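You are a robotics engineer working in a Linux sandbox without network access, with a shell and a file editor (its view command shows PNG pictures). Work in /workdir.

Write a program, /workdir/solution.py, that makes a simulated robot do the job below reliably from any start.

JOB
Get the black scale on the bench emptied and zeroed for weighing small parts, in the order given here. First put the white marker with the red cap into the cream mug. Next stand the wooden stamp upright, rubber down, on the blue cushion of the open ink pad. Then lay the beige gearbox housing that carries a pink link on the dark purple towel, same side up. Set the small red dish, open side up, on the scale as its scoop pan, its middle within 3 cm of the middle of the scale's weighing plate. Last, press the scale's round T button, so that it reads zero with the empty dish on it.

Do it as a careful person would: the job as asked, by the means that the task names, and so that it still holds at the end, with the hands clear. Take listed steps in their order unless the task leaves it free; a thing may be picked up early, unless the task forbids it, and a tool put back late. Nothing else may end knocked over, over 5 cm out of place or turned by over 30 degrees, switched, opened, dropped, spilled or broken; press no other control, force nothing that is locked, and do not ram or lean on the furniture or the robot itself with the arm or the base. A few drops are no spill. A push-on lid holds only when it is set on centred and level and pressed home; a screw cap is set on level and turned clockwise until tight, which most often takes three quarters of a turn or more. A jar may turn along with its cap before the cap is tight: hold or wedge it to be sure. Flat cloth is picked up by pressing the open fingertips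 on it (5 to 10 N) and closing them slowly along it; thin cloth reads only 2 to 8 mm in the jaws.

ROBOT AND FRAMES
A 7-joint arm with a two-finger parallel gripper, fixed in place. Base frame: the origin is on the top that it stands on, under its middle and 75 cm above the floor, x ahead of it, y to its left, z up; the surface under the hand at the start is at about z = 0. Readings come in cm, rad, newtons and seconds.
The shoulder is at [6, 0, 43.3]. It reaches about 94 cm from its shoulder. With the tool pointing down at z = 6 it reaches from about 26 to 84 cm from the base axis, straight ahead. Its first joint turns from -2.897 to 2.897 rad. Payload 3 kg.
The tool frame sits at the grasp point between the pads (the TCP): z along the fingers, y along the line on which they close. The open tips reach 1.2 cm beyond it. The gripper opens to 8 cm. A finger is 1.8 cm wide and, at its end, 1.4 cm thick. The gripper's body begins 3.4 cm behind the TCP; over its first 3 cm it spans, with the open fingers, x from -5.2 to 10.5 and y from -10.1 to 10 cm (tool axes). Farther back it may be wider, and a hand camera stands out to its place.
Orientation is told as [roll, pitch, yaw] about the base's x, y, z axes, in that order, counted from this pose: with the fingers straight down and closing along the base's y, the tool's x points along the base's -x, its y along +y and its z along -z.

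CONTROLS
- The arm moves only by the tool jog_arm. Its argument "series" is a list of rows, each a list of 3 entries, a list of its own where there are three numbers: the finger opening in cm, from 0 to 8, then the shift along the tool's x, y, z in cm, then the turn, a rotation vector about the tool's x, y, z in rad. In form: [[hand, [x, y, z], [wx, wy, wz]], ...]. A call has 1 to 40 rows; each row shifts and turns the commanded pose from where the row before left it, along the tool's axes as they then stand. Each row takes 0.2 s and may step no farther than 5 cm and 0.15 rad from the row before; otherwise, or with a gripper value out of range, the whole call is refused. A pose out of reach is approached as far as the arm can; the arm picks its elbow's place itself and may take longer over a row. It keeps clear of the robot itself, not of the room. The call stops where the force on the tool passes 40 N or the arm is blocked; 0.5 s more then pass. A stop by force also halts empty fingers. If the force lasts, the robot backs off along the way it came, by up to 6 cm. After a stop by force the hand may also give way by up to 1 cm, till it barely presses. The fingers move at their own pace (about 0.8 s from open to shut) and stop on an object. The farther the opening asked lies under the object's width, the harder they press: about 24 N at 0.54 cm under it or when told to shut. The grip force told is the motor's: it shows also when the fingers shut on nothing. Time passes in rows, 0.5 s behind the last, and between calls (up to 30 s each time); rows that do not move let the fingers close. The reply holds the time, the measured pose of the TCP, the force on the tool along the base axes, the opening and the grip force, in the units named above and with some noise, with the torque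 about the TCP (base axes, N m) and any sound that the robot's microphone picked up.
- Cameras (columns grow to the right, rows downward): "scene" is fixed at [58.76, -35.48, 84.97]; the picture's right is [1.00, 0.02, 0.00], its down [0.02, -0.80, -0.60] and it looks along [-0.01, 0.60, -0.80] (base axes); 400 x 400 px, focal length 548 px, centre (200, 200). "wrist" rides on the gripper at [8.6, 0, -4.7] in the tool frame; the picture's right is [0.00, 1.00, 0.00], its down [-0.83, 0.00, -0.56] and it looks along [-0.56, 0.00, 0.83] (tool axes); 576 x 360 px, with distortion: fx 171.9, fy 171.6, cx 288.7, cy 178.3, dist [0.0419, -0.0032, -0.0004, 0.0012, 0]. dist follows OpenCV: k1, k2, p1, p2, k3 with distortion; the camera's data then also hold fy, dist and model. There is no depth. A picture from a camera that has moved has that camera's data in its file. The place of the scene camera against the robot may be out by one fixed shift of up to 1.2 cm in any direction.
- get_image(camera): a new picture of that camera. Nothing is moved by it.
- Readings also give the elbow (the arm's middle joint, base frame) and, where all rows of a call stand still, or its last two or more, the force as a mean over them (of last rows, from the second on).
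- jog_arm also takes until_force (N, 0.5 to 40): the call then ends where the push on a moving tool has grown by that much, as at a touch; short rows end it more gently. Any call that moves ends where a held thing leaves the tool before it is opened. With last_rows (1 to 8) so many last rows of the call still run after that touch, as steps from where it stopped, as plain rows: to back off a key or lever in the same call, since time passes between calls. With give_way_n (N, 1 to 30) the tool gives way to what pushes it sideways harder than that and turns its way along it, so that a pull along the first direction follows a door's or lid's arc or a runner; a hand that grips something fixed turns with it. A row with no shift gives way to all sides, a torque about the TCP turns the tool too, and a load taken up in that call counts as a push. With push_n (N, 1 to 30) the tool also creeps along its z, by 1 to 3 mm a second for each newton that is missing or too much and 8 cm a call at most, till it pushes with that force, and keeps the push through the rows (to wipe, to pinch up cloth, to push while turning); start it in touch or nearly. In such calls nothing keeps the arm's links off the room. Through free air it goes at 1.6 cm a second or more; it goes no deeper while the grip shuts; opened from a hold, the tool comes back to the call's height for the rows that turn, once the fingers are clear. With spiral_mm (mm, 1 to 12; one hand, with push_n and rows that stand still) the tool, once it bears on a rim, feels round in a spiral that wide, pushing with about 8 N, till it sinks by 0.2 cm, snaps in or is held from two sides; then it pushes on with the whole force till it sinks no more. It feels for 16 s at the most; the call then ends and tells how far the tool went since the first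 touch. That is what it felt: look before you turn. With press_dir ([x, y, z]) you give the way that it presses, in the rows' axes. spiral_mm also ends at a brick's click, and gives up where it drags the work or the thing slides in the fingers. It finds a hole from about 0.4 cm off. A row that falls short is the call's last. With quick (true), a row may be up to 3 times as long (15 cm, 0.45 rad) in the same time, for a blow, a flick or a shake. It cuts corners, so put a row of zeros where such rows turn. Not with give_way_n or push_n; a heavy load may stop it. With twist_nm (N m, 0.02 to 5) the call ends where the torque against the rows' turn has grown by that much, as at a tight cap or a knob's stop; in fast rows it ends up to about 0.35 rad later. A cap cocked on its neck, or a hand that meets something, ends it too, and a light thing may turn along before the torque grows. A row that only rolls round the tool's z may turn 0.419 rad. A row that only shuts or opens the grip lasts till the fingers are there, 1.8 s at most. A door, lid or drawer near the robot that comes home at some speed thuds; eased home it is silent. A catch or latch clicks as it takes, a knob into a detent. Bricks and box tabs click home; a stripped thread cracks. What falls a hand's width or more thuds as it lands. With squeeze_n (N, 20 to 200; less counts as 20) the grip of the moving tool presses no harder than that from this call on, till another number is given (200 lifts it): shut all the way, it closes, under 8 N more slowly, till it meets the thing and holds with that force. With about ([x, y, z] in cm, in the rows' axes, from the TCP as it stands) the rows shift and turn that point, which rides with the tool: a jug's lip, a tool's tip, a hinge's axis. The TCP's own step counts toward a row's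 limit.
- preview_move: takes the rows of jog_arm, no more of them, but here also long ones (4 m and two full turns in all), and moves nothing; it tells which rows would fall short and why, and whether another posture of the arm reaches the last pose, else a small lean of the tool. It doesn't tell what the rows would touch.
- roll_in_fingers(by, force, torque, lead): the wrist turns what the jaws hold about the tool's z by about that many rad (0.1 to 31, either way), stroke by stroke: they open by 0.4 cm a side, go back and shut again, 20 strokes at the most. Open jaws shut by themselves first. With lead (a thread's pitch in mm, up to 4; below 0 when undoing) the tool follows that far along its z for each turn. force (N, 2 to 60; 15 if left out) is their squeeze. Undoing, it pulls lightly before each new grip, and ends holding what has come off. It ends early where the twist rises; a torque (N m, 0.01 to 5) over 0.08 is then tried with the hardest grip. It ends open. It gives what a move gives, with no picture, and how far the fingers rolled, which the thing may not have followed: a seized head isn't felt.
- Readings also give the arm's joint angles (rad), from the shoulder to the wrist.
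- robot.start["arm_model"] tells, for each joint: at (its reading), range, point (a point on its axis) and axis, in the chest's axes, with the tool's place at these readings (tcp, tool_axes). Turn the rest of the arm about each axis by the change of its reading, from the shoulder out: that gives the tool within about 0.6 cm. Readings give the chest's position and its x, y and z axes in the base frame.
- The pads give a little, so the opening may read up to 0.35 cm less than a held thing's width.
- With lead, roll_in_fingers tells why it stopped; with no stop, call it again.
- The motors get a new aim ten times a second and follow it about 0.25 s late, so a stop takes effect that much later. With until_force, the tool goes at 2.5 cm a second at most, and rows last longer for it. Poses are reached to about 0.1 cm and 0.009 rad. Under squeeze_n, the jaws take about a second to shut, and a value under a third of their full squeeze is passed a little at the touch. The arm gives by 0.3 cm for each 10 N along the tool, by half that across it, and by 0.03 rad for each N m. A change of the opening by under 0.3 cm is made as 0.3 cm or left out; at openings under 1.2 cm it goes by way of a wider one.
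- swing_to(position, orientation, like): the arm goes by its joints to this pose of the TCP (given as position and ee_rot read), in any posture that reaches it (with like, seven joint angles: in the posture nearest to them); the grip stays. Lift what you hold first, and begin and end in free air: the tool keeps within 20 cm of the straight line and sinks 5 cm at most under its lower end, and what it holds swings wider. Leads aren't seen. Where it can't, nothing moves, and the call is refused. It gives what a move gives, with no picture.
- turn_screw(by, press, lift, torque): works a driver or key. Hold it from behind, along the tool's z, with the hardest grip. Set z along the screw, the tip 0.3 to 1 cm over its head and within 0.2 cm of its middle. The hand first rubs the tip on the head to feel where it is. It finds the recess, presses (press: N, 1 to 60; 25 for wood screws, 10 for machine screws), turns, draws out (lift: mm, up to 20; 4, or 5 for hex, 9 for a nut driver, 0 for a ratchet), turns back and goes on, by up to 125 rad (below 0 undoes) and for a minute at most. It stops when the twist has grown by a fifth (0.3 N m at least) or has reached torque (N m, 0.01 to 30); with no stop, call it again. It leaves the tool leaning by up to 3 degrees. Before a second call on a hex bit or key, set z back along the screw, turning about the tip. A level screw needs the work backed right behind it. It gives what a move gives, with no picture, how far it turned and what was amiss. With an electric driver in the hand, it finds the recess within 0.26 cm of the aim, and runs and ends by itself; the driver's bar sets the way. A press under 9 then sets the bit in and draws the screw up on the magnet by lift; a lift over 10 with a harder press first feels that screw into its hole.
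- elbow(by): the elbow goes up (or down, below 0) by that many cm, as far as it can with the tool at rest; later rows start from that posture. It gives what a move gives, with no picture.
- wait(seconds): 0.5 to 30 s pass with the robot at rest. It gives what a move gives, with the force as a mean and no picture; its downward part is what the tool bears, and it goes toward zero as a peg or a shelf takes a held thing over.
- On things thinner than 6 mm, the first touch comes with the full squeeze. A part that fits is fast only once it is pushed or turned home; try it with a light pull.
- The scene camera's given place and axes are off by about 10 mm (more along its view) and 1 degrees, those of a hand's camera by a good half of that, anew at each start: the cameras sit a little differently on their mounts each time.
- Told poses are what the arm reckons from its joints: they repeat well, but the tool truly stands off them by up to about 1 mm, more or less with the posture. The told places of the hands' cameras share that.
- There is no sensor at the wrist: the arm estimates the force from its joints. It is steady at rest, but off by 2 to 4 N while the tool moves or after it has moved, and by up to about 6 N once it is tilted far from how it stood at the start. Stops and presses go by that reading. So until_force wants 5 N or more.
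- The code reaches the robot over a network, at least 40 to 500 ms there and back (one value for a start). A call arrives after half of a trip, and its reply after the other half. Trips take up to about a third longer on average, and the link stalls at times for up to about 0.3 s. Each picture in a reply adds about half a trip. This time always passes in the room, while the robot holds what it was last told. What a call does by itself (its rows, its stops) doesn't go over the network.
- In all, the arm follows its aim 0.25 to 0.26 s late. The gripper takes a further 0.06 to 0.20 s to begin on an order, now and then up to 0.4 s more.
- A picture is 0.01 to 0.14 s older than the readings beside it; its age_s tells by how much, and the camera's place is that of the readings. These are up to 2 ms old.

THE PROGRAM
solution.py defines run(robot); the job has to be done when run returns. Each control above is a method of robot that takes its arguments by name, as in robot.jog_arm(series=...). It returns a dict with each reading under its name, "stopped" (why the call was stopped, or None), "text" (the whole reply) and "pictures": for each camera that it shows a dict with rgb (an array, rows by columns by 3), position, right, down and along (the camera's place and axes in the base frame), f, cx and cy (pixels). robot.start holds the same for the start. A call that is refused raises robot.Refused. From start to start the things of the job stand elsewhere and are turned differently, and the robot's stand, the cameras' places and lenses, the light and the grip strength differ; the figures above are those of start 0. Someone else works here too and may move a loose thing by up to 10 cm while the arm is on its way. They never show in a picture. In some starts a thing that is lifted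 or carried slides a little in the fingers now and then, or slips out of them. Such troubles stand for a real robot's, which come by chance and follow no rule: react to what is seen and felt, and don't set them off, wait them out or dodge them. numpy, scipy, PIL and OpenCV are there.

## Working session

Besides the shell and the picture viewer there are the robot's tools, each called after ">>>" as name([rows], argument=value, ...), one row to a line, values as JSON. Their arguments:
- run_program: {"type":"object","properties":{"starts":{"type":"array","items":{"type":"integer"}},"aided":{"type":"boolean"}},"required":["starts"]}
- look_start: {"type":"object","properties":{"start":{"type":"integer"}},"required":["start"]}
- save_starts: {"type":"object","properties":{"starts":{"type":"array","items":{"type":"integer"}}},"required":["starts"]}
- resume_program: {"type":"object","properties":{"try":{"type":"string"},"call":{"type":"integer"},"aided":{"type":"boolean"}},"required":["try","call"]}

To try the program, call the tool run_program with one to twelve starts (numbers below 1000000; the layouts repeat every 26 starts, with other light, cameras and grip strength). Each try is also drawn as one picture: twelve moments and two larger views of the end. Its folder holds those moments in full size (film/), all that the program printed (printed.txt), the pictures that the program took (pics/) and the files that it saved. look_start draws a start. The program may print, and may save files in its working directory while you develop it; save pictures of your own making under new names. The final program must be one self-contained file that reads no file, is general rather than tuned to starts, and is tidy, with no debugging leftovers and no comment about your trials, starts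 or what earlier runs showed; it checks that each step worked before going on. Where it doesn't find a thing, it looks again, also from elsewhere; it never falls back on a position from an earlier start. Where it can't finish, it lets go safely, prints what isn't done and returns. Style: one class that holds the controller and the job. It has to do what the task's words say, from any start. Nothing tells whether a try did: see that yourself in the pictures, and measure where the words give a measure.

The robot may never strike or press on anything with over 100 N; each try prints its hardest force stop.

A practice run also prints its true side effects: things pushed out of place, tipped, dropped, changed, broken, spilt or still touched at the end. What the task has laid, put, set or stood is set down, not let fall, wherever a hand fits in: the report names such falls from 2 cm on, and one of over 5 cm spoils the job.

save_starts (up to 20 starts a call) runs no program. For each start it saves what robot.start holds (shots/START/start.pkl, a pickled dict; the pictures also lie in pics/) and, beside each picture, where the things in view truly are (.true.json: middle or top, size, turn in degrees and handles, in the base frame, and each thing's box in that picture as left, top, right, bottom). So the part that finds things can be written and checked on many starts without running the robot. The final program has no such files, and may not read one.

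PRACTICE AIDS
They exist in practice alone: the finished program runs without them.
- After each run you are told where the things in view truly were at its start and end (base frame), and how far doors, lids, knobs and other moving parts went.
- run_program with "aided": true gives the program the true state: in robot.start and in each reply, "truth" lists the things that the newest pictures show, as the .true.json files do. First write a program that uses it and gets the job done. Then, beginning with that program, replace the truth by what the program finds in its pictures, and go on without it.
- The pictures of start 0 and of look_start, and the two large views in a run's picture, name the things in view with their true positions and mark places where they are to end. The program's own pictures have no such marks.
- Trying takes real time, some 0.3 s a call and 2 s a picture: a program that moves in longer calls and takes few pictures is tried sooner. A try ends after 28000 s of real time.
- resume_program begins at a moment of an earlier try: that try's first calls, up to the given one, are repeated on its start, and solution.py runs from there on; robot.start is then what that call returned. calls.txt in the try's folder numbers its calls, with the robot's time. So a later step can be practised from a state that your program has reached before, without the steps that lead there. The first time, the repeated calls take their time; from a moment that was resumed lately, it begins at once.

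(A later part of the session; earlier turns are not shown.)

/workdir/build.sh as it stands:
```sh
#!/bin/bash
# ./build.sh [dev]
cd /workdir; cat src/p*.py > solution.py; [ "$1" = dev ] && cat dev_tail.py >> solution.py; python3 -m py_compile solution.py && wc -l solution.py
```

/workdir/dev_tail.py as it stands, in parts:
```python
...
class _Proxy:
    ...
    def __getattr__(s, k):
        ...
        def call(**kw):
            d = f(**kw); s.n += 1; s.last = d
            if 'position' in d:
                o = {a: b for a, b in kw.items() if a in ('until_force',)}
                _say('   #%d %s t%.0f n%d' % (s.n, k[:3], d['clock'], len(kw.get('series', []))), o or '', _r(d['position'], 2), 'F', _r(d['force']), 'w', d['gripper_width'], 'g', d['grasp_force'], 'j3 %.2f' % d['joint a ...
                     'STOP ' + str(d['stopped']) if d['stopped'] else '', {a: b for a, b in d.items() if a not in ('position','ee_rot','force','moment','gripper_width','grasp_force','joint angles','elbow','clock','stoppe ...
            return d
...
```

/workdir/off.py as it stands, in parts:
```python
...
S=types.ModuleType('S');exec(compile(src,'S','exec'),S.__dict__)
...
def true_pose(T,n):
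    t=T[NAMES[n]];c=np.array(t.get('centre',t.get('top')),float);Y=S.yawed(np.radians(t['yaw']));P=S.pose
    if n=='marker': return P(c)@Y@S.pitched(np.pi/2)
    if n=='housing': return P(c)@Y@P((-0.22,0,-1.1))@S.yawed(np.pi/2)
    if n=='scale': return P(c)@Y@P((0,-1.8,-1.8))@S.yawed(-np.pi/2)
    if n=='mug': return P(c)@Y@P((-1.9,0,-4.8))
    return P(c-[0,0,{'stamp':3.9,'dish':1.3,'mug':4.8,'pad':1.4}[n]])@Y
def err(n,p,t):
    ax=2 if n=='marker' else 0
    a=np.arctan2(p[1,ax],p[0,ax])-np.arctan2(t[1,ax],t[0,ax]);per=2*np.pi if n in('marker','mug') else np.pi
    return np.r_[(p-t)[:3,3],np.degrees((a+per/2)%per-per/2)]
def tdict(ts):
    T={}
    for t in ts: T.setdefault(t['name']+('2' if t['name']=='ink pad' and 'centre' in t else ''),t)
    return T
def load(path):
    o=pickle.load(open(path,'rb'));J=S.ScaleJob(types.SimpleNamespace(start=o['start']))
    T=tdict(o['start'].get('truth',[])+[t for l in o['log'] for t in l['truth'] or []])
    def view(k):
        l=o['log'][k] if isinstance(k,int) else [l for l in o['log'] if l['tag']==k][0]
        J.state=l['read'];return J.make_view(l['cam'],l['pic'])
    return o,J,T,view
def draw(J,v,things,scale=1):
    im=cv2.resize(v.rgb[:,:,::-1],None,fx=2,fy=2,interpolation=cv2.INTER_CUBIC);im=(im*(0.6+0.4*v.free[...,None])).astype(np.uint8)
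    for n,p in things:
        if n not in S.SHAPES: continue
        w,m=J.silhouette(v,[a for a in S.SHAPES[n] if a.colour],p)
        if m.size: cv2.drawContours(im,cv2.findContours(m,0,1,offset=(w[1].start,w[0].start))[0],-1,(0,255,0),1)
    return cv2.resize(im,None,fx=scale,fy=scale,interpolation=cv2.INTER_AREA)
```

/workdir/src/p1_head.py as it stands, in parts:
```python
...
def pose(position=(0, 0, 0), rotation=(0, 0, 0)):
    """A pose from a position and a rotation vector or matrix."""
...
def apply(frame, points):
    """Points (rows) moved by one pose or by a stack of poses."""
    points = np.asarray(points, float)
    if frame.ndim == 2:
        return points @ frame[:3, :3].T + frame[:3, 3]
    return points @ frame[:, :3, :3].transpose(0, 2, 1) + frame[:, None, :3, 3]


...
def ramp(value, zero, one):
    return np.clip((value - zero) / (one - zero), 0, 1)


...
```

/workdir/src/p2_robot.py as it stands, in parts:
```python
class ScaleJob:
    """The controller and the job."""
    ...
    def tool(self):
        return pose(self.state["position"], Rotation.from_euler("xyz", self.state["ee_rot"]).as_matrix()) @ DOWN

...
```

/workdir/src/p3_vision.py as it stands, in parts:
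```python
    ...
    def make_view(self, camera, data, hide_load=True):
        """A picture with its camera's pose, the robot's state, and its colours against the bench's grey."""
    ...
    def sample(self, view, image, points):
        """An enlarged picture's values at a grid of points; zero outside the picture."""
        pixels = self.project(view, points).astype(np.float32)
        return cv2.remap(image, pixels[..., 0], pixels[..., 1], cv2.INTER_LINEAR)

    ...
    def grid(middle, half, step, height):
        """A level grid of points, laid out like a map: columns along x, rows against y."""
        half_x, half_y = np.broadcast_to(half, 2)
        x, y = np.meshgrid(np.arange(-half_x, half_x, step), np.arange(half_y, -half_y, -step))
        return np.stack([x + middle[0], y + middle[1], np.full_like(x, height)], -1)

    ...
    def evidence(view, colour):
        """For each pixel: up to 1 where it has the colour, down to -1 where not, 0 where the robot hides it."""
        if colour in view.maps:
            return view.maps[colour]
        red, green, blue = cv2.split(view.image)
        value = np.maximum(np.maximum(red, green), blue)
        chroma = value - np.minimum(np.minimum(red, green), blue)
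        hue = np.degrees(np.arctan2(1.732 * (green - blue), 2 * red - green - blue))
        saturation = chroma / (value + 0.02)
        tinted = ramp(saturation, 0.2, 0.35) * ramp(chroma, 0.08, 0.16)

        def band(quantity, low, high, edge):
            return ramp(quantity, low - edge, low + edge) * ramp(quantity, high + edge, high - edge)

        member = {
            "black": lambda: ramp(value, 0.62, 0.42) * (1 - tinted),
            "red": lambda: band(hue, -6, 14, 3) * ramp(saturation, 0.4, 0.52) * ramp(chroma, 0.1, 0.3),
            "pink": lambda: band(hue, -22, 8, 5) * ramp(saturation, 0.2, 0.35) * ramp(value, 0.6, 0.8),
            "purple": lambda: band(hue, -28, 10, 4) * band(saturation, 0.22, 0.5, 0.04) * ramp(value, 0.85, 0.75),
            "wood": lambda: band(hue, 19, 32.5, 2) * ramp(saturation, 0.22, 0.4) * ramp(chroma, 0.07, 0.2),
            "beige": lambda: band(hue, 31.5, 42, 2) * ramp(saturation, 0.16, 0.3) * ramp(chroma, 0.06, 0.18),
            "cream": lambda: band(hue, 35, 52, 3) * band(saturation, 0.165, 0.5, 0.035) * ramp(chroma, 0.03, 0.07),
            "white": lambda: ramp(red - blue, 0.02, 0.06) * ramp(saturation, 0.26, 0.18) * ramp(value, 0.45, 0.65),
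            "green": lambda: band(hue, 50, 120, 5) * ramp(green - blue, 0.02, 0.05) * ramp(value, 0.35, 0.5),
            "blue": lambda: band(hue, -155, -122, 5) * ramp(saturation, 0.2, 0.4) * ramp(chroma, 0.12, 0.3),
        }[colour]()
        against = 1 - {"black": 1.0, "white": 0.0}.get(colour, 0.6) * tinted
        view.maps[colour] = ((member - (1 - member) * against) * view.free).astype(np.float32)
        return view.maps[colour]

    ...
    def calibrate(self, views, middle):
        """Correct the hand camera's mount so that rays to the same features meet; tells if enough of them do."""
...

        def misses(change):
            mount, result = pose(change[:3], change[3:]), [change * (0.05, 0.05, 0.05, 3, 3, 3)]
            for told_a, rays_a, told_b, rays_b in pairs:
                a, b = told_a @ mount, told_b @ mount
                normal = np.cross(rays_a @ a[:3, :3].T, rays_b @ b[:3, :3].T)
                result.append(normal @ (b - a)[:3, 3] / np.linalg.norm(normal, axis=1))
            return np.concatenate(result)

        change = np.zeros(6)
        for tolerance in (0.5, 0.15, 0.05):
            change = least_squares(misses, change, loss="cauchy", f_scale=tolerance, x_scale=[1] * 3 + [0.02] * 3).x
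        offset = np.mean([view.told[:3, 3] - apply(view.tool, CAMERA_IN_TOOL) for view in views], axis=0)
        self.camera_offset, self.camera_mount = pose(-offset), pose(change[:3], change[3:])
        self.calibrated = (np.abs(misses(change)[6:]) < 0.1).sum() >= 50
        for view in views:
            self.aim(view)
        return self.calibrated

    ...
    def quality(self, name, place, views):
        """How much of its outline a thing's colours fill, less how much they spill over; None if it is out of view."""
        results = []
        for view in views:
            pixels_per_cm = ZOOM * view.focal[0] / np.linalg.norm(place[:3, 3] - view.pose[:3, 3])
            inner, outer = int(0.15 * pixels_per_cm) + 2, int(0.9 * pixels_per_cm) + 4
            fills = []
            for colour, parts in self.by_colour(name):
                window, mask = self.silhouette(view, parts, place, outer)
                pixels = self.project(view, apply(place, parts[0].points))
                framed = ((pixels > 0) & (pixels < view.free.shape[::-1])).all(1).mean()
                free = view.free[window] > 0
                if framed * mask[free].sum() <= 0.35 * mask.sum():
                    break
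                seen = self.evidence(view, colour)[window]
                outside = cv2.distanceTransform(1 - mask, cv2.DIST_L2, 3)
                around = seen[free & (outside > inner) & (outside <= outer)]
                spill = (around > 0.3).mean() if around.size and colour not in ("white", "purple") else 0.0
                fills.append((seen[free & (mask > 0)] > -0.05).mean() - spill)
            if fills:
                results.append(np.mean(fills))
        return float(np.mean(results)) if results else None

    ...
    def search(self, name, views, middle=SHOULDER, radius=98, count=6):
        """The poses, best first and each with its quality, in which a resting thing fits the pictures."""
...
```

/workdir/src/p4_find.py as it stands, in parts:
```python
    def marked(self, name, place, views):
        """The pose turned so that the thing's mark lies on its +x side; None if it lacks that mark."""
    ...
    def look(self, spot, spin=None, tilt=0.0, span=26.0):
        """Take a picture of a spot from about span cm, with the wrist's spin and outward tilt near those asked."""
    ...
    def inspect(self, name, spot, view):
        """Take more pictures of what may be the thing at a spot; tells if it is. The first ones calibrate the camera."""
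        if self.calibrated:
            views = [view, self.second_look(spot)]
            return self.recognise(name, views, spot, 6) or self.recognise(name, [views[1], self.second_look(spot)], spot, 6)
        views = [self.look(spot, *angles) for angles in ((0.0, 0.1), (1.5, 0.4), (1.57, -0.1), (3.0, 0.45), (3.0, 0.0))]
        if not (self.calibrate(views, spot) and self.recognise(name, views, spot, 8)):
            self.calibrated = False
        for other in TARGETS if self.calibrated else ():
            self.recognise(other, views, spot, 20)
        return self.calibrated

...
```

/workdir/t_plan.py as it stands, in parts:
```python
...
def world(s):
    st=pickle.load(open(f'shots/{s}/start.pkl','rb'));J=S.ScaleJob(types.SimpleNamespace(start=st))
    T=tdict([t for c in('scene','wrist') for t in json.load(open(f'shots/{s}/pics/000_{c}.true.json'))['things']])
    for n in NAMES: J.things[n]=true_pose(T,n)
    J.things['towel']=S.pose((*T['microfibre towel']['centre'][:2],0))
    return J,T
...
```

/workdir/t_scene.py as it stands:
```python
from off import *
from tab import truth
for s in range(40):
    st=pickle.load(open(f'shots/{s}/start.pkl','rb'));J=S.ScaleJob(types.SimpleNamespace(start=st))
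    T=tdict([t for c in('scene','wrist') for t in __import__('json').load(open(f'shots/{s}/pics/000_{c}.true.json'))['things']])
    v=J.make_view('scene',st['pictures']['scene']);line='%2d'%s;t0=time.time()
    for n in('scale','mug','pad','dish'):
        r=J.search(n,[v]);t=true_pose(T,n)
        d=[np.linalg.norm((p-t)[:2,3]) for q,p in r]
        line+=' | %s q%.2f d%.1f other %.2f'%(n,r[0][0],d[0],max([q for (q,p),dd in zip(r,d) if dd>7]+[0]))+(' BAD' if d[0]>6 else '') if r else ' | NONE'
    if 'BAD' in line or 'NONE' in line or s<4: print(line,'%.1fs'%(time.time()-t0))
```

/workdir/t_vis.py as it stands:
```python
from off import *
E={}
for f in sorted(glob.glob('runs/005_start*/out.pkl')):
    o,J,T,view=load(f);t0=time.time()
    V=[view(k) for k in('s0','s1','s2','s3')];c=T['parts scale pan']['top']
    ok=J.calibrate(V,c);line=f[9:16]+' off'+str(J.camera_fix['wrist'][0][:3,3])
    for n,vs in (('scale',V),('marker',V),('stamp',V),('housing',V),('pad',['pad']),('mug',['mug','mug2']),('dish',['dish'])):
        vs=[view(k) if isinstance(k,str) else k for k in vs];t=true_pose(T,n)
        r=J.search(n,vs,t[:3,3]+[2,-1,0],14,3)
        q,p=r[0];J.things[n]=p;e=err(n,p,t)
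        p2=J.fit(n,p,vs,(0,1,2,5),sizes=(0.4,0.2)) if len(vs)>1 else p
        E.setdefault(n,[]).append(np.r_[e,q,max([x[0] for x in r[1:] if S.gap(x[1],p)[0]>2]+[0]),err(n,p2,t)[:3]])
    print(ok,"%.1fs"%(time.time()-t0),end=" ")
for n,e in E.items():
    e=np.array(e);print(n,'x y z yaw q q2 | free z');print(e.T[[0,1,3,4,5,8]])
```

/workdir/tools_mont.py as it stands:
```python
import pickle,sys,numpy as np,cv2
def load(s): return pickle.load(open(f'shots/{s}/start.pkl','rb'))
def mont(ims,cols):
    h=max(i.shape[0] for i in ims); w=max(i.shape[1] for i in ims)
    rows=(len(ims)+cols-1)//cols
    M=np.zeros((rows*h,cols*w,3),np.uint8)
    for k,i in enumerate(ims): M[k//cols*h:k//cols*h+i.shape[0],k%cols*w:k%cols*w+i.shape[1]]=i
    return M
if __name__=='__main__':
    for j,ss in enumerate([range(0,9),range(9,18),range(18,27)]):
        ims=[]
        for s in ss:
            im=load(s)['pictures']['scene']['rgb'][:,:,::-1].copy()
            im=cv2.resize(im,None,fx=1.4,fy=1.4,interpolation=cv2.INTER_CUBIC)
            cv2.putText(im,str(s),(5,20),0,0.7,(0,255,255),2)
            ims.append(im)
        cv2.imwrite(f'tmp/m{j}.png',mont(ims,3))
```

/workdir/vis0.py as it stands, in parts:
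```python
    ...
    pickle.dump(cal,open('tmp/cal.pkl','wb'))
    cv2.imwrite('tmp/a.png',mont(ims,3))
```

```bash
cd /workdir; sed -i "s/'chest axes','mean force')/'chest axes','mean force',\"joints allow a turn about the tool's z of\")/" dev_tail.py
cat >> off.py <<'E'
def replay(d):
    o=pickle.load(open(f'{d}/out.pkl','rb'));J=S.ScaleJob(types.SimpleNamespace(start=o['start']))
    def view(k,restore=True,hide=None):
        l=o['log'][k];J.state=l['read']
        if restore:
            for a,b in l['J'].items(): setattr(J,a,dict(b) if isinstance(b,dict) else b)
        p=dict(l['pic']);p['rgb']=cv2.imdecode(p['rgb'],1)
        return J.make_view(l['cam'],p,l['hide'] if hide is None else hide)
    def truth(k): return tdict((o['log'][k]['truth'] or [])+[t for l in o['log'][:k][::-1] for t in l['truth'] or []]+o['start'].get('truth',[]))
    return o,J,view,truth
E
cat > tmp/a.py <<'E'
import sys;sys.path.insert(0,'.')
from off import *
o,J,view,truth=replay('runs/006_start0')
v=view(0);print([(round(q,2),p[:2,3]) for q,p in J.search('scale',[v])])
V=[view(k) for k in range(3,8)];t=true_pose(truth(7),'scale')
print(J.calibrate(V,t[:3,3]),J.camera_mount[:3,3],J.camera_offset[:3,3])
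for q,p in J.search('scale',V,t[:3,3],8,4): print(q,err('scale',p,t),J.marked('scale',p,V) is not None,[J.quality('scale',p,[v]) for v in V])
cv2.imwrite('tmp/a.png',mont([draw(J,v,[('scale',t)],0.4) for v in V+[view(12)]],3))
E
python3 tmp/a.py
```

```text
[(0.98, array([29.61, 50.68])), (0.66, array([77.71, 25.22]))]
True [-0.07 -5.58 25.34] [ 0.14 -0.08 -0.12]
```

```bash
cd /workdir; python3 - <<'E'
v=open('src/p3_vision.py').read()
a=v.index('        def misses(change):');b=v.index('        offset = np.mean(')
v=v[:a]+'''        def misses(change):
            mount, result = pose(change[:3], change[3:]), [np.zeros(1)]
            for told_a, rays_a, told_b, rays_b in pairs:
                a, b = told_a @ mount, told_b @ mount
                normal = np.cross(rays_a @ a[:3, :3].T, rays_b @ b[:3, :3].T)
                span = np.linalg.norm(a[:3, 3] - middle) + np.linalg.norm(b[:3, 3] - middle)
                result.append(normal @ (b - a)[:3, 3] / np.linalg.norm(normal, axis=1) / span)
            return np.concatenate(result)

        def residuals(change, tolerance):
            miss = misses(change) / tolerance
            return np.r_[np.sign(miss) * np.sqrt(np.log1p(miss ** 2)), change / usual]

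        change, usual = np.zeros(6), np.repeat([0.6, 0.012], 3)
        for tolerance in (0.01, 0.003, 0.001):
            change = least_squares(residuals, change, x_scale=usual, args=(tolerance,)).x
'''+v[b:]
v=v.replace("(np.abs(misses(change)[6:]) < 0.1).sum() >= 50","(np.abs(misses(change)) < 0.002).sum() >= 50")
v=v.replace('''"black": lambda: ramp(value, 0.62, 0.42) * (1 - tinted),''','''"black": lambda: ramp(value, 0.62, 0.42) * (1 - ramp(saturation, 0.2, 0.3) * ramp(chroma, 0.05, 0.09)),''')
open('src/p3_vision.py','w').write(v)
f=open('src/p4_find.py').read()
old=f[f.index("        views = [self.look(spot, *angles)"):f.index("        if not (self.calibrate(views")]
f=f.replace(old,'''        views = [self.look(spot + shift, spin, tilt, span) for shift, spin, tilt, span in (
            ((0, 5, 0), 0.0, 0.1, 30), ((-5, 0, 0), 1.5, 0.4, 24), ((3, -5, 0), 1.57, -0.1, 32),
            ((0, 0, 0), 3.0, 0.45, 23), ((-3, 3, 0), 3.0, 0.0, 28))]
''')
open('src/p4_find.py','w').write(f)
E
python3 tmp/a.py; timeout 400 python3 t_vis.py
```

```text
[(0.91, array([29.43, 51.93])), (0.63, array([77.71, 25.22]))]
True [-0.59  0.25  0.39] [ 0.14 -0.08 -0.12]
0.7635410887945444 [-0.17  0.16  0.   -0.13] True [0.7960651968977179, 0.7842927682562782, 0.7220403668424464, 0.7379450840399154, 0.7773620279363641]Traceback (most recent call last):
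  File "/workdir/t_vis.py", line 6, in <module>
    ok=J.calibrate(V,c);line=f[9:16]+' off'+str(J.camera_fix['wrist'][0][:3,3])
                                                ^^^^^^^^^^^^
AttributeError: 'ScaleJob' object has no attribute 'camera_fix'
```

```bash
cd /workdir; sed -i "s/;line=f\[9:16\].*//" t_vis.py; timeout 400 python3 t_vis.py; cat > tmp/b.py <<'E'
import sys;sys.path.insert(0,'.')
from t_plan import *
def hsv(c):
    r,g,b=c.T;v=c.max(-1);ch=v-c.min(-1)
    return np.degrees(np.arctan2(1.732*(g-b),2*r-g-b)),ch/(v+.02),v,ch
for s in range(0,40,3):
    J,T=world(s);v=J.make_view('scene',J.robot.start['pictures']['scene']);line='%2d'%s
    for c,h in ((J.things['towel'][:3,3],6),(S.apply(J.things['scale'],(0,0,0)),8)):
        g=J.grid(c,h,0.3,1);px=J.sample(v,v.image,g)[J.sample(v,v.free,g)>.9]
        px=px[px.max(1)<0.55]
        line+=' | h%4.0f s%.2f v%.2f c%.3f'%tuple(np.median(x) for x in hsv(px)) if len(px) else ' | -'
    print(line,J.bench_grey['scene'])
E
python3 tmp/b.py
```

```text
True 4.5s True 4.8s True 4.9s True 5.0s True 4.8s True 5.5s True 5.9s True 5.6s True 4.7s True 4.3s True 5.8s True 5.2s scale x y z yaw q q2 | free z
[[-0.07 -0.18 -0.09 -0.01 -0.06 -0.14 -0.2  -0.23 -0.13 -0.03 -0.09 -0.06]
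 [-0.16 -0.26 -0.12 -0.11 -0.13 -0.23 -0.01 -0.11  0.06 -0.03 -0.18 -0.11]
 [ 0.04 -0.01  1.01 -0.53  0.28 -0.08 -0.7  -0.14  0.03  0.26 -0.15  0.18]
 [ 0.76  0.74  0.74  0.75  0.76  0.78  0.75  0.72  0.76  0.77  0.76  0.76]
 [ 0.    0.    0.    0.    0.    0.    0.    0.    0.    0.    0.    0.  ]
 [-0.17 -0.4  -0.36 -0.4  -0.33 -0.51 -0.52 -0.81 -0.65 -0.15 -0.49 -0.36]]
marker x y z yaw q q2 | free z
[[-0.04 -0.07  0.05 -0.06  0.01  0.02 -0.08 -0.12 -0.01  0.05  0.04 -0.01]
 [-0.16 -0.1   0.   -0.13 -0.05 -0.1   0.06  0.03  0.08  0.13  0.22 -0.08]
 [-0.32 -0.21  0.41 -0.8  -0.15 -1.07 -0.79 -0.48 -0.47  0.46  0.1  -0.29]
 [ 0.85  0.86  0.86  0.84  0.84  0.77  0.84  0.84  0.8   0.83  0.8   0.85]
 [ 0.5   0.51  0.51  0.49  0.49  0.45  0.2   0.5   0.48  0.51  0.49  0.2 ]
 [ 0.14  0.18  0.12 -0.02  0.03 -0.12 -0.15 -0.1  -0.21  0.03 -0.16 -0.07]]
stamp x y z yaw q q2 | free z
[[ 0.02 -0.18 -0.12  0.08 -0.03 -0.05 -0.07 -0.12 -0.11  0.09 -0.09  0.01]
 [ 0.05  0.09  0.23 -0.11  0.14  0.    0.04  0.02  0.03  0.09  0.04  0.02]
 [ 1.7   2.67 -1.72 -3.13  0.57 -0.45 -0.61 -1.43  2.63 -2.39 -0.76  0.45]
 [ 0.93  0.92  0.91  0.89  0.92  0.91  0.91  0.91  0.9   0.93  0.92  0.92]
 [ 0.49  0.53  0.51  0.51  0.55  0.53  0.44  0.55  0.46  0.52  0.54  0.52]
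 [-0.    0.    0.06 -0.12  0.01  0.01 -0.02 -0.18 -0.15  0.17 -0.08 -0.01]]
housing x y z yaw q q2 | free z
[[-0.06  0.02 -0.04  0.12  0.05  0.01  0.05  0.07  0.1  -0.08  0.    0.01]
 [-0.03 -0.05  0.02 -0.   -0.05 -0.02 -0.15 -0.04 -0.03  0.01  0.   -0.02]
 [-0.07  0.46  0.24 -0.45  0.01  0.23 -0.23  0.06  0.19 -0.14  0.05  0.21]
 [ 0.87  0.87  0.8   0.85  0.86  0.86  0.86  0.85  0.83  0.84  0.86  0.84]
 [ 0.    0.    0.    0.    0.    0.    0.    0.    0.    0.    0.    0.  ]
 [-0.12 -0.03 -0.2  -0.25 -0.08 -0.43 -0.26 -0.24 -0.53 -0.1  -0.14 -0.26]]
pad x y z yaw q q2 | free z
[[-0.12 -0.04  0.05  0.06  0.05 -0.12 -0.05  0.06 -0.01 -0.02 -0.03  0.03]
 [-0.08 -0.    0.08 -0.14  0.02 -0.01 -0.03  0.03 -0.2   0.09 -0.08 -0.03]
 [-0.05  0.19  0.62 -0.89  0.07  0.54  0.48 -0.15  0.    2.09  0.1   1.46]
 [ 1.    1.    1.    1.    1.    1.    1.    1.    1.    0.99  1.    1.  ]
 [ 0.    0.    0.    0.    0.    0.    0.    0.    0.    0.    0.    0.  ]
 [ 0.    0.    0.    0.    0.    0.    0.    0.    0.    0.    0.    0.  ]]
mug x y z yaw q q2 | free z
[[-0.01  0.08  0.12 -0.07 -0.05 -0.06  0.08 -0.33 -0.23 -0.03  0.03  0.04]
 [ 0.1   0.06  0.13 -0.04  0.01  0.13  0.11  0.12  0.14  0.15  0.09 -0.09]
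 [-0.5   0.73  1.31 -0.65 -1.16  0.12  0.48 -3.68 -0.95  1.17  0.93 -0.32]
 [ 0.91  0.88  0.85  0.93  0.89  0.84  0.89  0.88  0.87  0.9   0.87  0.91]
 [ 0.    0.    0.    0.    0.    0.    0.    0.    0.    0.    0.    0.  ]
 [ 0.09 -0.17 -0.17 -0.2  -0.07 -0.2  -0.41 -0.45 -0.4  -0.11 -0.26 -0.16]]
dish x y z yaw q q2 | free z
[[-0.08 -0.03 -0.04 -0.01  0.   -0.35 -0.17 -0.14 -0.04  0.   -0.06 -0.08]
 [ 0.01  0.01  0.11  0.02  0.01 -0.01  0.15  0.1   0.2  -0.02 -0.03  0.02]
 [ 0.44  0.51  0.61 -0.34  0.24  0.78  0.05 -0.06  0.75  1.24  1.29 -0.4 ]
 [ 0.97  0.93  0.91  0.92  0.95  0.9   0.92  0.9   0.91  0.97  0.94  0.95]
 [ 0.    0.    0.    0.    0.    0.    0.    0.    0.    0.    0.    0.  ]
 [ 0.    0.    0.    0.    0.    0.    0.    0.    0.    0.    0.    0.  ]]
 0 | h  -2 s0.38 v0.48 c0.189 | h  27 s0.11 v0.27 c0.032 [152.57 153.08 150.48]
 3 | h  -3 s0.38 v0.50 c0.196 | h  23 s0.09 v0.23 c0.024 [150.23 157.39 158.64]
 6 | h  -3 s0.39 v0.47 c0.188 | h  27 s0.07 v0.21 c0.016 [135.97 143.44 145.15]
 9 | h  -2 s0.38 v0.49 c0.194 | h  22 s0.11 v0.19 c0.023 [175.12 171.96 168.03]
12 | h  -3 s0.38 v0.49 c0.194 | h  21 s0.10 v0.25 c0.023 [162.47 163.23 166.44]
15 | h  -2 s0.38 v0.47 c0.188 | h  19 s0.12 v0.20 c0.025 [166.55 164.77 165.05]
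18 | h  -3 s0.38 v0.47 c0.186 | h  26 s0.14 v0.20 c0.035 [147.07 147.73 148.4 ]
21 | h  -2 s0.38 v0.46 c0.180 | h  27 s0.11 v0.36 c0.042 [178.45 175.34 169.82]
24 | h  -3 s0.38 v0.48 c0.191 | h  21 s0.09 v0.19 c0.019 [148.16 154.45 159.4 ]
27 | h  -4 s0.37 v0.46 c0.177 | h  23 s0.08 v0.19 c0.017 [154.98 170.12 184.09]
30 | h  -2 s0.38 v0.48 c0.191 | h  27 s0.08 v0.24 c0.025 [147.68 151.74 149.37]
33 | h  -2 s0.37 v0.48 c0.184 | h  25 s0.07 v0.26 c0.020 [212.28 226.56 232.71]
36 | h  -2 s0.38 v0.46 c0.183 | h  28 s0.24 v0.21 c0.048 [158.41 161.42 163.24]
39 | h  -3 s0.37 v0.48 c0.186 | h  27 s0.09 v0.29 c0.027 [190.06 197.09 197.9 ]
```

```bash
cd /workdir; python3 - <<'E'
v=open('src/p3_vision.py').read()
v=v.replace('''"black": lambda: ramp(value, 0.62, 0.42) * (1 - ramp(saturation, 0.2, 0.3) * ramp(chroma, 0.05, 0.09)),''','''"black": lambda: ramp(value, 0.62, 0.42) * (1 - tinted),''')
v=v.replace('''                fills.append((seen[free & (mask > 0)] > -0.05).mean() - spill)''','''                inside = seen[free & (mask > 0)]
                fills.append(min((inside > -0.05).mean(), 2.5 * (inside > 0).mean()) - spill)''')
open('src/p3_vision.py','w').write(v)
E
timeout 500 python3 t_scene.py; ./build.sh dev
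```

```text
 0 | scale q0.65 d1.0 other 0.20 | mug q0.92 d1.5 other 0.50 | pad q1.00 d1.4 other 0.00 | dish q0.92 d2.4 other 0.18 1.6s
 1 | scale q0.93 d1.7 other 0.62 | mug q0.96 d3.0 other 0.29 | pad q0.91 d2.2 other 0.91 | dish q0.86 d52.0 other 0.86 BAD 2.2s
 2 | scale q0.94 d91.2 other 0.94 BAD | mug q0.86 d2.7 other 0.41 | pad q1.00 d2.1 other 0.98 | dish q0.91 d3.9 other 0.51 2.0s
 3 | scale q0.90 d1.5 other 0.46 | mug q0.88 d0.6 other 0.50 | pad q0.99 d1.5 other 0.96 | dish q0.83 d1.0 other 0.14 1.7s
 7 | scale q0.85 d75.0 other 0.85 BAD | mug q0.96 d3.4 other 0.48 | pad q0.99 d4.2 other 0.73 | dish q0.83 d3.9 other 0.17 1.8s
 8 | scale q0.86 d99.2 other 0.86 BAD | mug q0.90 d1.0 other 0.29 | pad q1.00 d0.5 other 0.66 | dish q0.80 d2.5 other 0.36 1.0s
10 | scale q0.74 d3.7 other 0.44 | mug q0.97 d8.0 other 0.97 BAD | pad q1.00 d6.0 other 0.86 BAD | dish q0.96 d6.7 other 0.17 BAD 1.5s
17 | scale q0.66 d57.2 other 0.66 BAD | mug q0.91 d0.2 other 0.42 | pad q1.00 d0.4 other 0.00 | dish q0.86 d0.5 other 0.42 1.3s
19 | scale q0.84 d59.1 other 0.84 BAD | mug q0.89 d0.6 other 0.45 | pad q1.00 d0.9 other 0.00 | dish q0.87 d0.4 other 0.34 1.1s
21 | scale q0.74 d88.2 other 0.74 BAD | mug q0.87 d2.5 other 0.44 | pad q1.00 d2.4 other 0.00 | dish q0.85 d3.2 other 0.37 1.0s
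24 | scale q0.86 d0.9 other 0.43 | mug q0.86 d1.5 other 0.46 | pad q0.99 d2.0 other 0.82 | dish q0.84 d42.0 other 0.84 BAD 1.4s
25 | scale q0.46 d12.1 other 0.46 BAD | mug q0.91 d0.9 other 0.21 | pad q1.00 d1.6 other 0.99 | dish q0.87 d1.0 other 0.51 1.3s
26 | scale q0.72 d2.8 other 0.33 | mug q0.90 d2.9 other 0.32 | pad q0.99 d3.1 other 0.36 | dish q0.83 d52.1 other 0.83 BAD 1.2s
28 | scale q0.69 d1.6 other 0.60 | mug q0.86 d1.1 other 0.33 | pad q1.00 d1.3 other 0.52 | dish q0.90 d37.6 other 0.90 BAD 1.2s
30 | scale q0.85 d1.5 other 0.51 | mug q0.94 d3.0 other 0.39 | pad q1.00 d2.3 other 0.96 | dish q0.89 d49.0 other 0.89 BAD 1.3s
34 | scale q0.82 d6.8 other 0.28 BAD | mug q0.80 d6.4 other 0.36 BAD | pad q0.42 d10.7 other 0.42 BAD | dish q0.77 d3.2 other 0.14 1.6s
36 | scale q0.95 d44.3 other 0.95 BAD | mug q0.89 d1.1 other 0.32 | pad q0.86 d2.0 other 0.53 | dish q0.87 d1.3 other 0.18 1.8s
39 | scale q0.88 d78.1 other 0.88 BAD | mug q0.87 d1.6 other 0.52 | pad q1.00 d0.9 other 0.64 | dish q0.84 d1.7 other 0.60 2.1s
1089 solution.py
```

>>> run_program(starts=[0], aided=true)

```text
start 0: the program ran to its end; ended at 393 s after 198 calls; force stops 0; side effects: none; picture: runs/007_start0/film.png
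truly, at the start (base frame, cm): marker pen middle [77.0, 16.2, 2.7], turned 180.0 degrees; mug middle [53.1, 0.7, 4.8], turned -102.0 degrees; rubber stamp middle [80.7, 23.7, 5.7], turned 62.0 degrees; ink pad top [78.0, 6.7, 1.4], turned -156.0 degrees; housing with a loose link middle [72.8, 25.4, 2.9], turned 180.0 degrees; microfibre towel middle [30.1, 49.8, 0.9], its own corners [[31.9, 53.3, 0.3], [18.1, 62.7, 0.1], [17.9, 37.5, 0.4], [41.1, 37.3, 0.8]], 73% lying open; reject dish middle [57.0, 27.8, 1.3], turned -8.0 degrees; parts scale pan top [77.0, 22.7, 1.8], turned 180.0 degrees; parts scale tare button middle [71.5, 33.1, 1.9], slid to -0.0 (shut 0.0, open 0.2)
truly, at the end (base frame, cm): marker pen middle [39.4, 25.0, 1.0], turned 159.0 degrees; mug middle [53.1, 0.7, 4.8], turned -102.0 degrees; rubber stamp middle [80.7, 23.7, 5.7], turned 62.0 degrees; ink pad top [78.0, 6.7, 1.4], turned -156.0 degrees; housing with a loose link middle [72.8, 25.4, 2.9], turned 180.0 degrees; microfibre towel middle [30.1, 49.8, 0.9], its own corners [[31.9, 53.3, 0.3], [18.1, 62.7, 0.1], [17.9, 37.5, 0.4], [41.1, 37.3, 0.8]], 73% lying open; reject dish middle [57.0, 27.8, 1.3], turned -8.0 degrees; parts scale pan top [77.0, 22.7, 1.8], turned 180.0 degrees; parts scale tare button middle [71.5, 33.1, 1.9], slid to -0.0 (shut 0.0, open 0.2); toy motor middle [51.9, 37.4, 2.2], turned -178.0 degrees; toy motor middle [49.3, 41.7, 2.2], turned -180.0 degrees; bare housing middle [15.4, 21.1, 1.1], turned 171.0 degrees; toy motor middle [54.4, 37.5, 2.2], turned -179.0 degrees; motor cover middle [15.0, 33.2, 0.6], turned -105.0 degrees; toy motor middle [46.7, 45.9, 2.2], turned -180.0 degrees; toy motor middle [51.8, 41.7, 2.2], turned -178.0 degrees
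truly, parts that move: parts scale tare button slides from 0 (shut) to 2 (open) mm: -0 at the start, -0 to -0 on the way, -0 at the end; contact arm turns from -4 (shut) to 100 (open) degrees: 100 at the start, 100 to 100 on the way, 100 at the end; count key slides from 0 (shut) to 2 (open) mm: -0 at the start, -0 to -0 on the way, -0 at the end; zero key slides from 0 (shut) to 2 (open) mm: -0 at the start, -0 to -0 on the way, -0 at the end
Starting anew, since the mug was moved.
Starting anew, since the mug was moved.
Starting anew, since the mug was moved.
Starting anew, since the marker slipped out of the fingers.
Starting anew, since the marker slipped out of the fingers.
Starting anew, since the marker slipped out of the fingers.
Starting anew, since the mug was moved.
Stopped, since the marker could not be brought to its place. Not done: marker into the mug, stamp onto the ink pad, housing onto the towel, dish onto the scale, zeroing the scale.
```

```bash
cd /workdir; grep -n "pick marker" runs/007_start0/trace.txt | head; awk '/^pick marker/{f=1} f' runs/007_start0/trace.txt | cut -c1-170 | head -120
```

```text
46:pick marker
203:pick marker
242:pick marker
281:pick marker
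pick marker
best_grasp marker
 <- best_grasp (54, 2.5)
   #24 jog t46 n26  [72.26, 16.22, 15.46] F [0.0, 1.4, 1.4] w 2.44 g 0.1 j3 0.36  
   pic 13 wrist #25
still_there marker
 <- still_there marker True [76.95, 16.17, 2.73]
others_moved marker
 <- others_moved False
   #26 jog t49 n8  [72.47, 16.25, 6.98] F [-0.5, -0.2, 0.3] w 2.44 g 0.1 j3 0.22  
   pic 14 wrist #27
still_there marker
 <- still_there marker True [76.97, 16.15, 2.73]
others_moved marker
 <- others_moved False
   #28 jog t51 n5  [72.37, 16.16, 6.88] F [-0.5, 0.3, 1.1] w 2.44 g 0.0 j3 0.22  
lower
   #29 jog t53 n8 {'until_force': 6.0} [72.38, 16.21, 4.7] F [-0.7, -0.2, 1.7] w 2.44 g 0.1 j3 0.19  
   #30 jog t56 n11 {'until_force': 6.0} [72.35, 16.22, 3.5] F [-0.2, 0.2, 1.1] w 2.44 g 0.0 j3 0.17  
 <- lower -0.005220617996680055
   #31 jog t57 n3  [72.36, 16.25, 3.52] F [0.1, 0.7, 0.9] w 1.92 g 24.0 j3 0.18  
   #32 jog t59 n7  [72.33, 16.21, 6.0] F [0.1, 1.0, 0.7] w 1.92 g 23.6 j3 0.21  
check_load
   pic 15 wrist #33
put marker
   #34 jog t62 n5  [72.3, 16.22, 8.94] F [0.3, -0.1, 0.4] w 1.92 g 23.7 j3 0.25  
   #35 jog t66 n17  [52.28, 2.83, 22.16] F [2.7, 1.5, 2.3] w 1.92 g 24.8 j3 0.76  
   pic 16 wrist #36
still_there mug
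 <- still_there mug False [53.51, 2.55, 0.0]
 <- put RAISED the mug was moved
locate mug
   #37 jog t69 n12  [54.49, 2.36, 19.41] F [1.0, 0.8, 1.1] w 1.92 g 24.4 j3 0.74  
   pic 17 wrist #38
   pic 18 scene #39
   #40 jog t74 n16  [74.53, 25.75, 19.5] F [0.4, 1.0, 1.8] w 1.92 g 23.8 j3 0.65  
   pic 19 wrist #41
   #42 jog t81 n26  [72.99, -29.98, 19.49] F [1.2, 0.9, 1.5] w 1.92 g 24.1 j3 0.47  
   #43 jog t87 n26  [32.69, -68.46, 19.51] F [1.9, 1.6, 1.9] w 1.92 g 23.9 j3 0.28  
   pic 20 wrist #44
   #45 jog t91 n15  [56.6, -52.5, 19.41] F [0.9, 0.2, 0.1] w 1.92 g 23.8 j3 0.38  
   pic 21 wrist #46
   #47 jog t95 n15  [73.07, -28.68, 19.53] F [1.1, 1.1, 0.8] w 1.92 g 24.5 j3 0.47  
   pic 22 wrist #48
   #49 jog t99 n15  [79.06, -0.26, 19.48] F [1.4, 0.8, 0.0] w 1.92 g 23.8 j3 0.58  
   pic 23 wrist #50
   #51 jog t105 n27  [57.05, 52.24, 19.47] F [0.7, 1.1, 0.8] w 1.92 g 23.8 j3 0.74  
   pic 24 wrist #52
   #53 jog t109 n15  [32.7, 67.97, 19.45] F [0.8, 1.3, 0.1] w 1.92 g 23.9 j3 0.82  
   pic 25 wrist #54
   #55 jog t115 n24  [-7.71, 40.86, 19.46] F [0.7, 0.5, 0.2] w 1.92 g 23.3 j3 1.23  
   pic 26 wrist #56
   #57 jog t119 n13  [15.59, 41.89, 19.44] F [0.4, 0.3, 0.7] w 1.92 g 24.3 j3 1.18  
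   pic 27 wrist #58
   #59 jog t123 n14  [-1.28, 36.04, 24.22] F [1.5, 1.3, 0.4] w 1.92 g 23.8 j3 1.89  
   pic 28 wrist #60
recognise mug 6
 <- recognise mug False [53.51, 2.55, 0.0]
   #61 jog t128 n18  [-2.27, 34.92, 24.16] F [0.3, 0.1, -0.5] w 1.92 g 23.9 j3 2.21  
   pic 29 wrist #62
recognise mug 6
 <- recognise mug False [53.51, 2.55, 0.0]
   #63 jog t133 n19  [34.42, 29.22, 19.54] F [1.4, 1.1, 0.8] w 1.92 g 23.5 j3 2.08  
   pic 30 wrist #64
   #65 jog t136 n12  [45.58, 10.25, 19.29] F [0.0, 0.3, -0.2] w 1.92 g 24.3 j3 2.01  
   pic 31 wrist #66
   #67 jog t140 n17  [53.21, 1.52, 24.08] F [1.1, 0.8, 1.7] w 1.92 g 23.3 j3 2.11  
   pic 32 wrist #68
recognise mug 6
 <- recognise mug True [53.45, 2.61, 0.0]
 <- locate mug None [53.45, 2.61, 0.0]
put marker
   #69 jog t145 n15  [52.68, 3.65, 22.23] F [-1.4, 1.9, 2.2] w 1.92 g 23.8 j3 2.26  
   pic 33 wrist #70
still_there mug
 <- still_there mug False [53.45, 2.61, 0.0]
 <- put RAISED the mug was moved
locate mug
   #71 jog t148 n12  [54.06, 1.69, 19.44] F [0.2, 0.4, 0.4] w 1.92 g 23.9 j3 2.01  
   pic 34 wrist #72
   pic 35 scene #73
   #74 jog t153 n16  [74.01, 25.06, 19.42] F [0.4, 1.6, 1.6] w 1.92 g 24.1 j3 2.27  
   pic 36 wrist #75
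   #76 jog t160 n26  [71.87, -30.16, 19.47] F [0.7, 0.8, 0.7] w 1.92 g 23.6 j3 2.05  
   #77 jog t161 n26  [68.66, -36.36, 19.48] F [1.1, 1.3, 1.1] w 1.92 g 24.0 j3 1.59  {'out of reach, approached as far as the arm can': 'row 4 (row 4: joint 1 at its end 
   pic 37 wrist #78
   #79 jog t162 n12  [68.08, -36.75, 19.5] F [0.5, 0.8, 1.2] w 1.92 g 23.8 j3 1.48  {'out of reach, approached as far as the arm can': 'row 2 (row 2: joint 1, 2 at its en
   pic 38 wrist #80
   #81 jog t165 n7  [72.53, -29.09, 19.37] F [0.5, -0.2, 0.2] w 1.92 g 24.2 j3 1.74  
   pic 39 wrist #82
   #83 jog t168 n15  [78.65, -0.93, 19.32] F [1.4, 0.7, 0.3] w 1.89 g 24.1 j3 1.77  
   pic 40 wrist #84
   #85 jog t175 n27  [57.31, 51.49, 19.61] F [0.3, 0.4, -0.5] w 1.81 g 23.9 j3 1.80  
   pic 41 wrist #86
   #87 jog t179 n15  [33.2, 67.45, 19.53] F [0.7, 0.9, 0.2] w 1.76 g 24.2 j3 1.84  
   pic 42 wrist #88
   #89 jog t185 n24  [-7.07, 40.71, 19.35] F [0.2, 0.8, 0.1] w 1.76 g 24.3 j3 2.31  
   pic 43 wrist #90
   #91 jog t189 n13  [16.14, 41.41, 19.46] F [0.8, 0.9, 1.2] w 1.76 g 24.2 j3 2.15  
   pic 44 wrist #92
   #93 jog t193 n13  [36.31, 29.98, 19.35] F [0.9, 1.2, 0.2] w 1.76 g 23.7 j3 2.06  
   pic 45 wrist #94
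   #95 jog t196 n13  [47.49, 9.64, 19.32] F [0.3, 0.4, 1.2] w 1.76 g 23.8 j3 1.99  
   pic 46 wrist #96
   #97 jog t201 n20  [52.76, 1.81, 24.16] F [0.1, 1.3, 0.5] w 1.76 g 24.2 j3 1.73  
   pic 47 wrist #98
recognise mug 6
 <- recognise mug True [53.45, 2.6, 0.0]
 <- locate mug None [53.45, 2.6, 0.0]
put marker
   #99 jog t206 n19  [52.77, 3.63, 22.2] F [-0.8, 2.7, 1.8] w 1.73 g 23.6 j3 2.23  
   pic 48 wrist #100
still_there mug
 <- still_there mug False [53.45, 2.6, 0.0]
 <- put RAISED the mug was moved
locate mug
   #101 jog t209 n12  [53.91, 1.73, 19.46] F [1.0, 0.9, 1.6] w 1.73 g 23.9 j3 2.00  
   pic 49 wrist #102
   pic 50 scene #103
   #104 jog t214 n16  [74.26, 24.9, 19.35] F [-0.1, 0.7, 1.0] w 1.69 g 23.9 j3 2.26  
```

View /workdir/runs/007_start0/film.png

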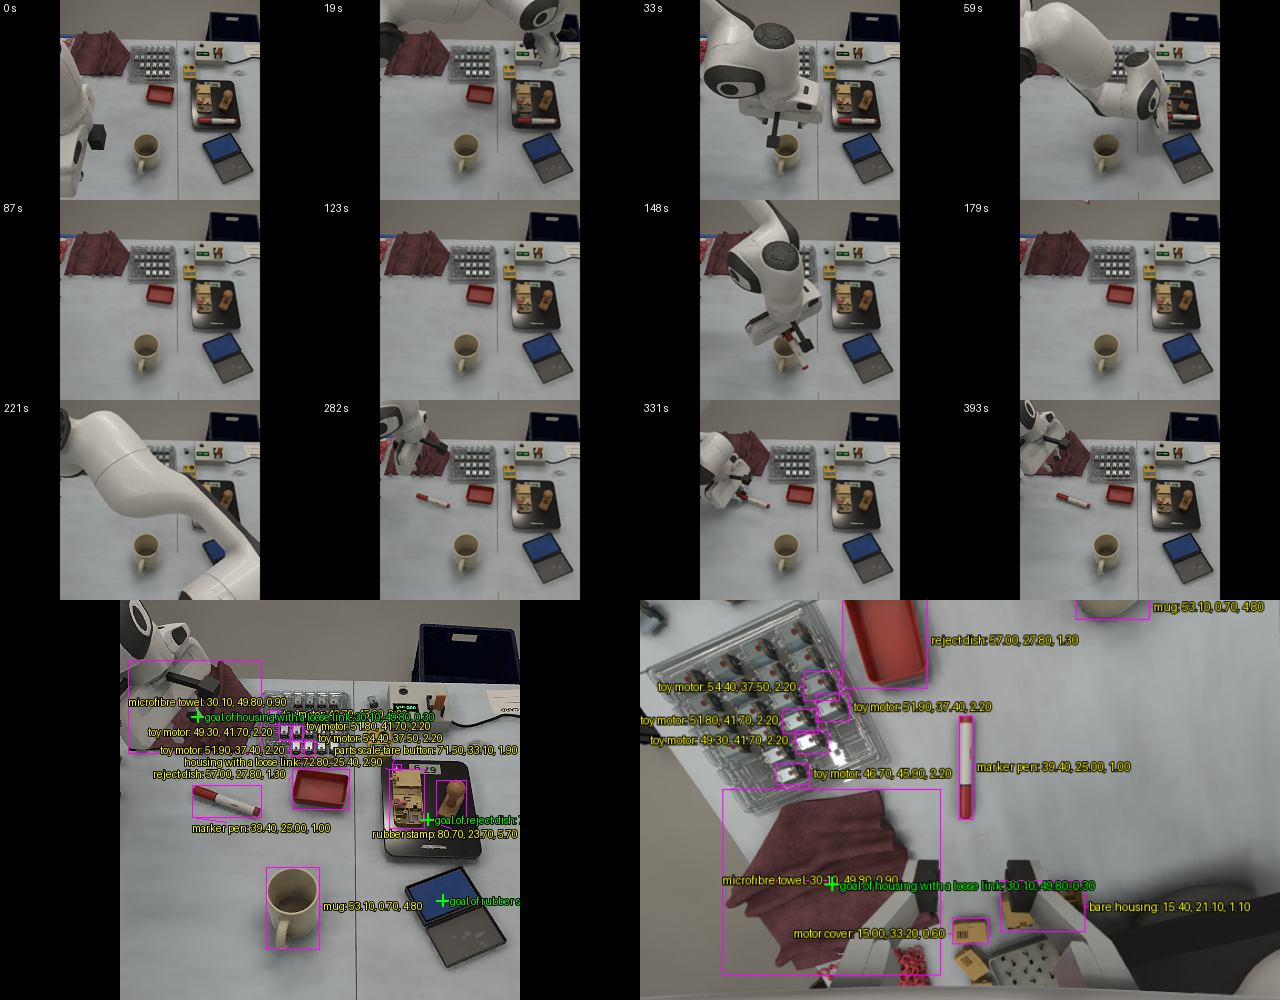

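```bash
cd /workdir; cat > show.py <<'E'
"show.py rundir pic pic ... : overlay the program's belief"
from off import *
o,J,view,truth=replay(sys.argv[1]);ims=[]
for k in map(int,sys.argv[2:]):
    v=view(k);th=[(n,p) for n,p in J.things.items() if n!=J.held]+([(J.held,J.tool@J.in_hand)] if J.held else [])
    im=draw(J,v,th,0.5 if v.camera=='wrist' else 0.45)
    im=cv2.copyMakeBorder(im,0,360-im.shape[0],0,576-im.shape[1],0)
    cv2.putText(im,'%d %s'%(k,o['log'][k]['tag'][-50:]),(3,14),0,0.45,(0,255,255),1);ims.append(im)
cv2.imwrite('tmp/a.png',mont(ims,2))
E
python3 show.py runs/007_start0 14 15 16 17 33 48; grep -n "STOP\|reach" runs/007_start0/trace.txt | cut -c1-420; awk '/^pick marker/{n++} n>=2' runs/007_start0/trace.txt | cut -c1-150 | head -42
```

```text
130:   #77 jog t161 n26  [68.66, -36.36, 19.48] F [1.1, 1.3, 1.1] w 1.92 g 24.0 j3 1.59  {'out of reach, approached as far as the arm can': 'row 4 (row 4: joint 1 at its end (1 is at the shoulder); short by 0.4 cm and 0.0 rad)'}
132:   #79 jog t162 n12  [68.08, -36.75, 19.5] F [0.5, 0.8, 1.2] w 1.92 g 23.8 j3 1.48  {'out of reach, approached as far as the arm can': 'row 2 (row 2: joint 1, 2 at its end (1 is at the shoulder); short by 1.7 cm and 0.017 rad)'}
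168:   #107 jog t222 n26  [69.24, -36.02, 19.73] F [0.6, 0.5, 0.3] w 1.69 g 24.1 j3 1.57  {'out of reach, approached as far as the arm can': 'row 4 (row 4: joint 1 at its end (1 is at the shoulder); short by 0.9 cm and 0.017 rad)'}
170:   #109 jog t224 n12  [68.62, -36.48, 19.75] F [1.0, -0.5, -0.4] w 1.69 g 23.7 j3 1.47  {'out of reach, approached as far as the arm can': 'row 2 (row 2: joint 1, 2 at its end (1 is at the shoulder); short by 1.8 cm and 0.017 rad)'}
186:   #125 jog t256 n13  [42.26, 22.39, 19.33] F [0.0, 0.7, 0.6] w 0.0 g 19.1 j3 2.03 STOP stopped in row 6: the held thing left the tool; the commanded pose is now the measured one {'heard': 'thud', 'stopped in row 6': 'the held thing left the tool; the commanded pose is now the measured one'}
236:   #150 jog t302 n5  [34.97, 26.51, 8.91] F [-1.1, 1.3, -0.5] w 0.0 g 18.8 j3 -0.15 STOP stopped in row 5: the held thing left the tool; the commanded pose is now the measured one {'stopped in row 5': 'the held thing left the tool; the commanded pose is now the measured one'}
275:   #168 jog t335 n5  [34.91, 26.47, 8.66] F [0.4, 0.9, 0.7] w 0.0 g 18.8 j3 0.03 STOP stopped in row 4: the held thing left the tool; the commanded pose is now the measured one {'stopped in row 4': 'the held thing left the tool; the commanded pose is now the measured one'}
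326:   #192 jog t382 n6 {'until_force': 6.0} [35.28, 26.49, 1.77] F [0.1, 0.4, 3.9] w 1.7 g 23.9 j3 0.01 STOP stopped in row 4: the force on the tool changed by as much as was asked; the commanded pose now lies on the row's line, as far along as the tool got {'stopped in row 4': "the force on the tool changed by as much as was asked; the commanded pose now lies on the row's line, as far along as the tool got"}
pick marker
locate marker
   #136 jog t277 n8  [45.57, 20.04, 22.9] F [-0.1, 0.7, 0.8] w 3.41 g 0.1 j3 0.10  
   pic 63 wrist #137
   #138 jog t282 n16  [36.47, 26.28, 20.37] F [0.9, 0.8, 0.3] w 3.41 g 0.3 j3 0.27  
   pic 64 wrist #139
recognise marker 6
 <- recognise marker True [39.26, 24.94, 0.93]
 <- locate marker None [39.26, 24.94, 0.93]
best_grasp marker
 <- best_grasp (55, 3.4)
   #140 jog t287 n7  [34.98, 26.46, 15.46] F [0.0, 0.9, 2.5] w 3.41 g 0.0 j3 -0.14  
   pic 65 wrist #141
still_there marker
 <- still_there marker True [39.27, 24.93, 0.93]
others_moved marker
 <- others_moved False
   #142 jog t290 n9  [34.93, 26.52, 4.86] F [-0.3, 1.3, 1.2] w 3.41 g 0.1 j3 -0.12  
   pic 66 wrist #143
still_there marker
 <- still_there marker True [39.25, 24.94, 0.93]
others_moved marker
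 <- others_moved False
   #144 jog t292 n5  [34.93, 26.51, 4.86] F [-0.4, 1.4, 1.2] w 3.41 g 0.0 j3 -0.12  
lower
   #145 jog t294 n7 {'until_force': 6.0} [34.85, 26.47, 2.97] F [-0.1, 1.6, 0.6] w 3.41 g 0.1 j3 -0.11  
   #146 jog t297 n12 {'until_force': 6.0} [34.96, 26.51, 1.72] F [-0.9, 1.7, 1.1] w 3.41 g 0.2 j3 -0.10  
 <- lower 0.014779382003319741
   #147 jog t298 n3  [34.96, 26.52, 1.72] F [-0.8, 1.7, 1.3] w 1.7 g 23.9 j3 -0.10  
   #148 jog t300 n7  [34.95, 26.54, 4.19] F [-0.8, 0.8, -0.1] w 1.7 g 24.6 j3 -0.13  
check_load
   pic 67 wrist #149
put marker
   #150 jog t302 n5  [34.97, 26.51, 8.91] F [-1.1, 1.3, -0.5] w 0.0 g 18.8 j3 -0.15 STOP stopped in row 5: the held thing left the tool; the commanded
 <- put RAISED the marker slipped out of the fingers
let_go
   #151 jog t304 n3  [34.98, 26.51, 8.88] F [-1.0, 1.5, -0.5] w 3.41 g 0.1 j3 -0.15  
   #152 jog t306 n8  [34.98, 26.48, 12.91] F [-1.1, 0.0, 1.7] w 3.41 g 0.0 j3 -0.15  
   #153 jog t308 n5  [34.96, 26.5, 15.46] F [-1.0, 0.3, 0.9] w 3.41 g 0.0 j3 -0.13  
pick marker
locate marker
   #154 jog t310 n7  [40.19, 24.54, 19.44] F [0.8, 1.6, 1.6] w 3.41 g 0.0 j3 0.19  
```

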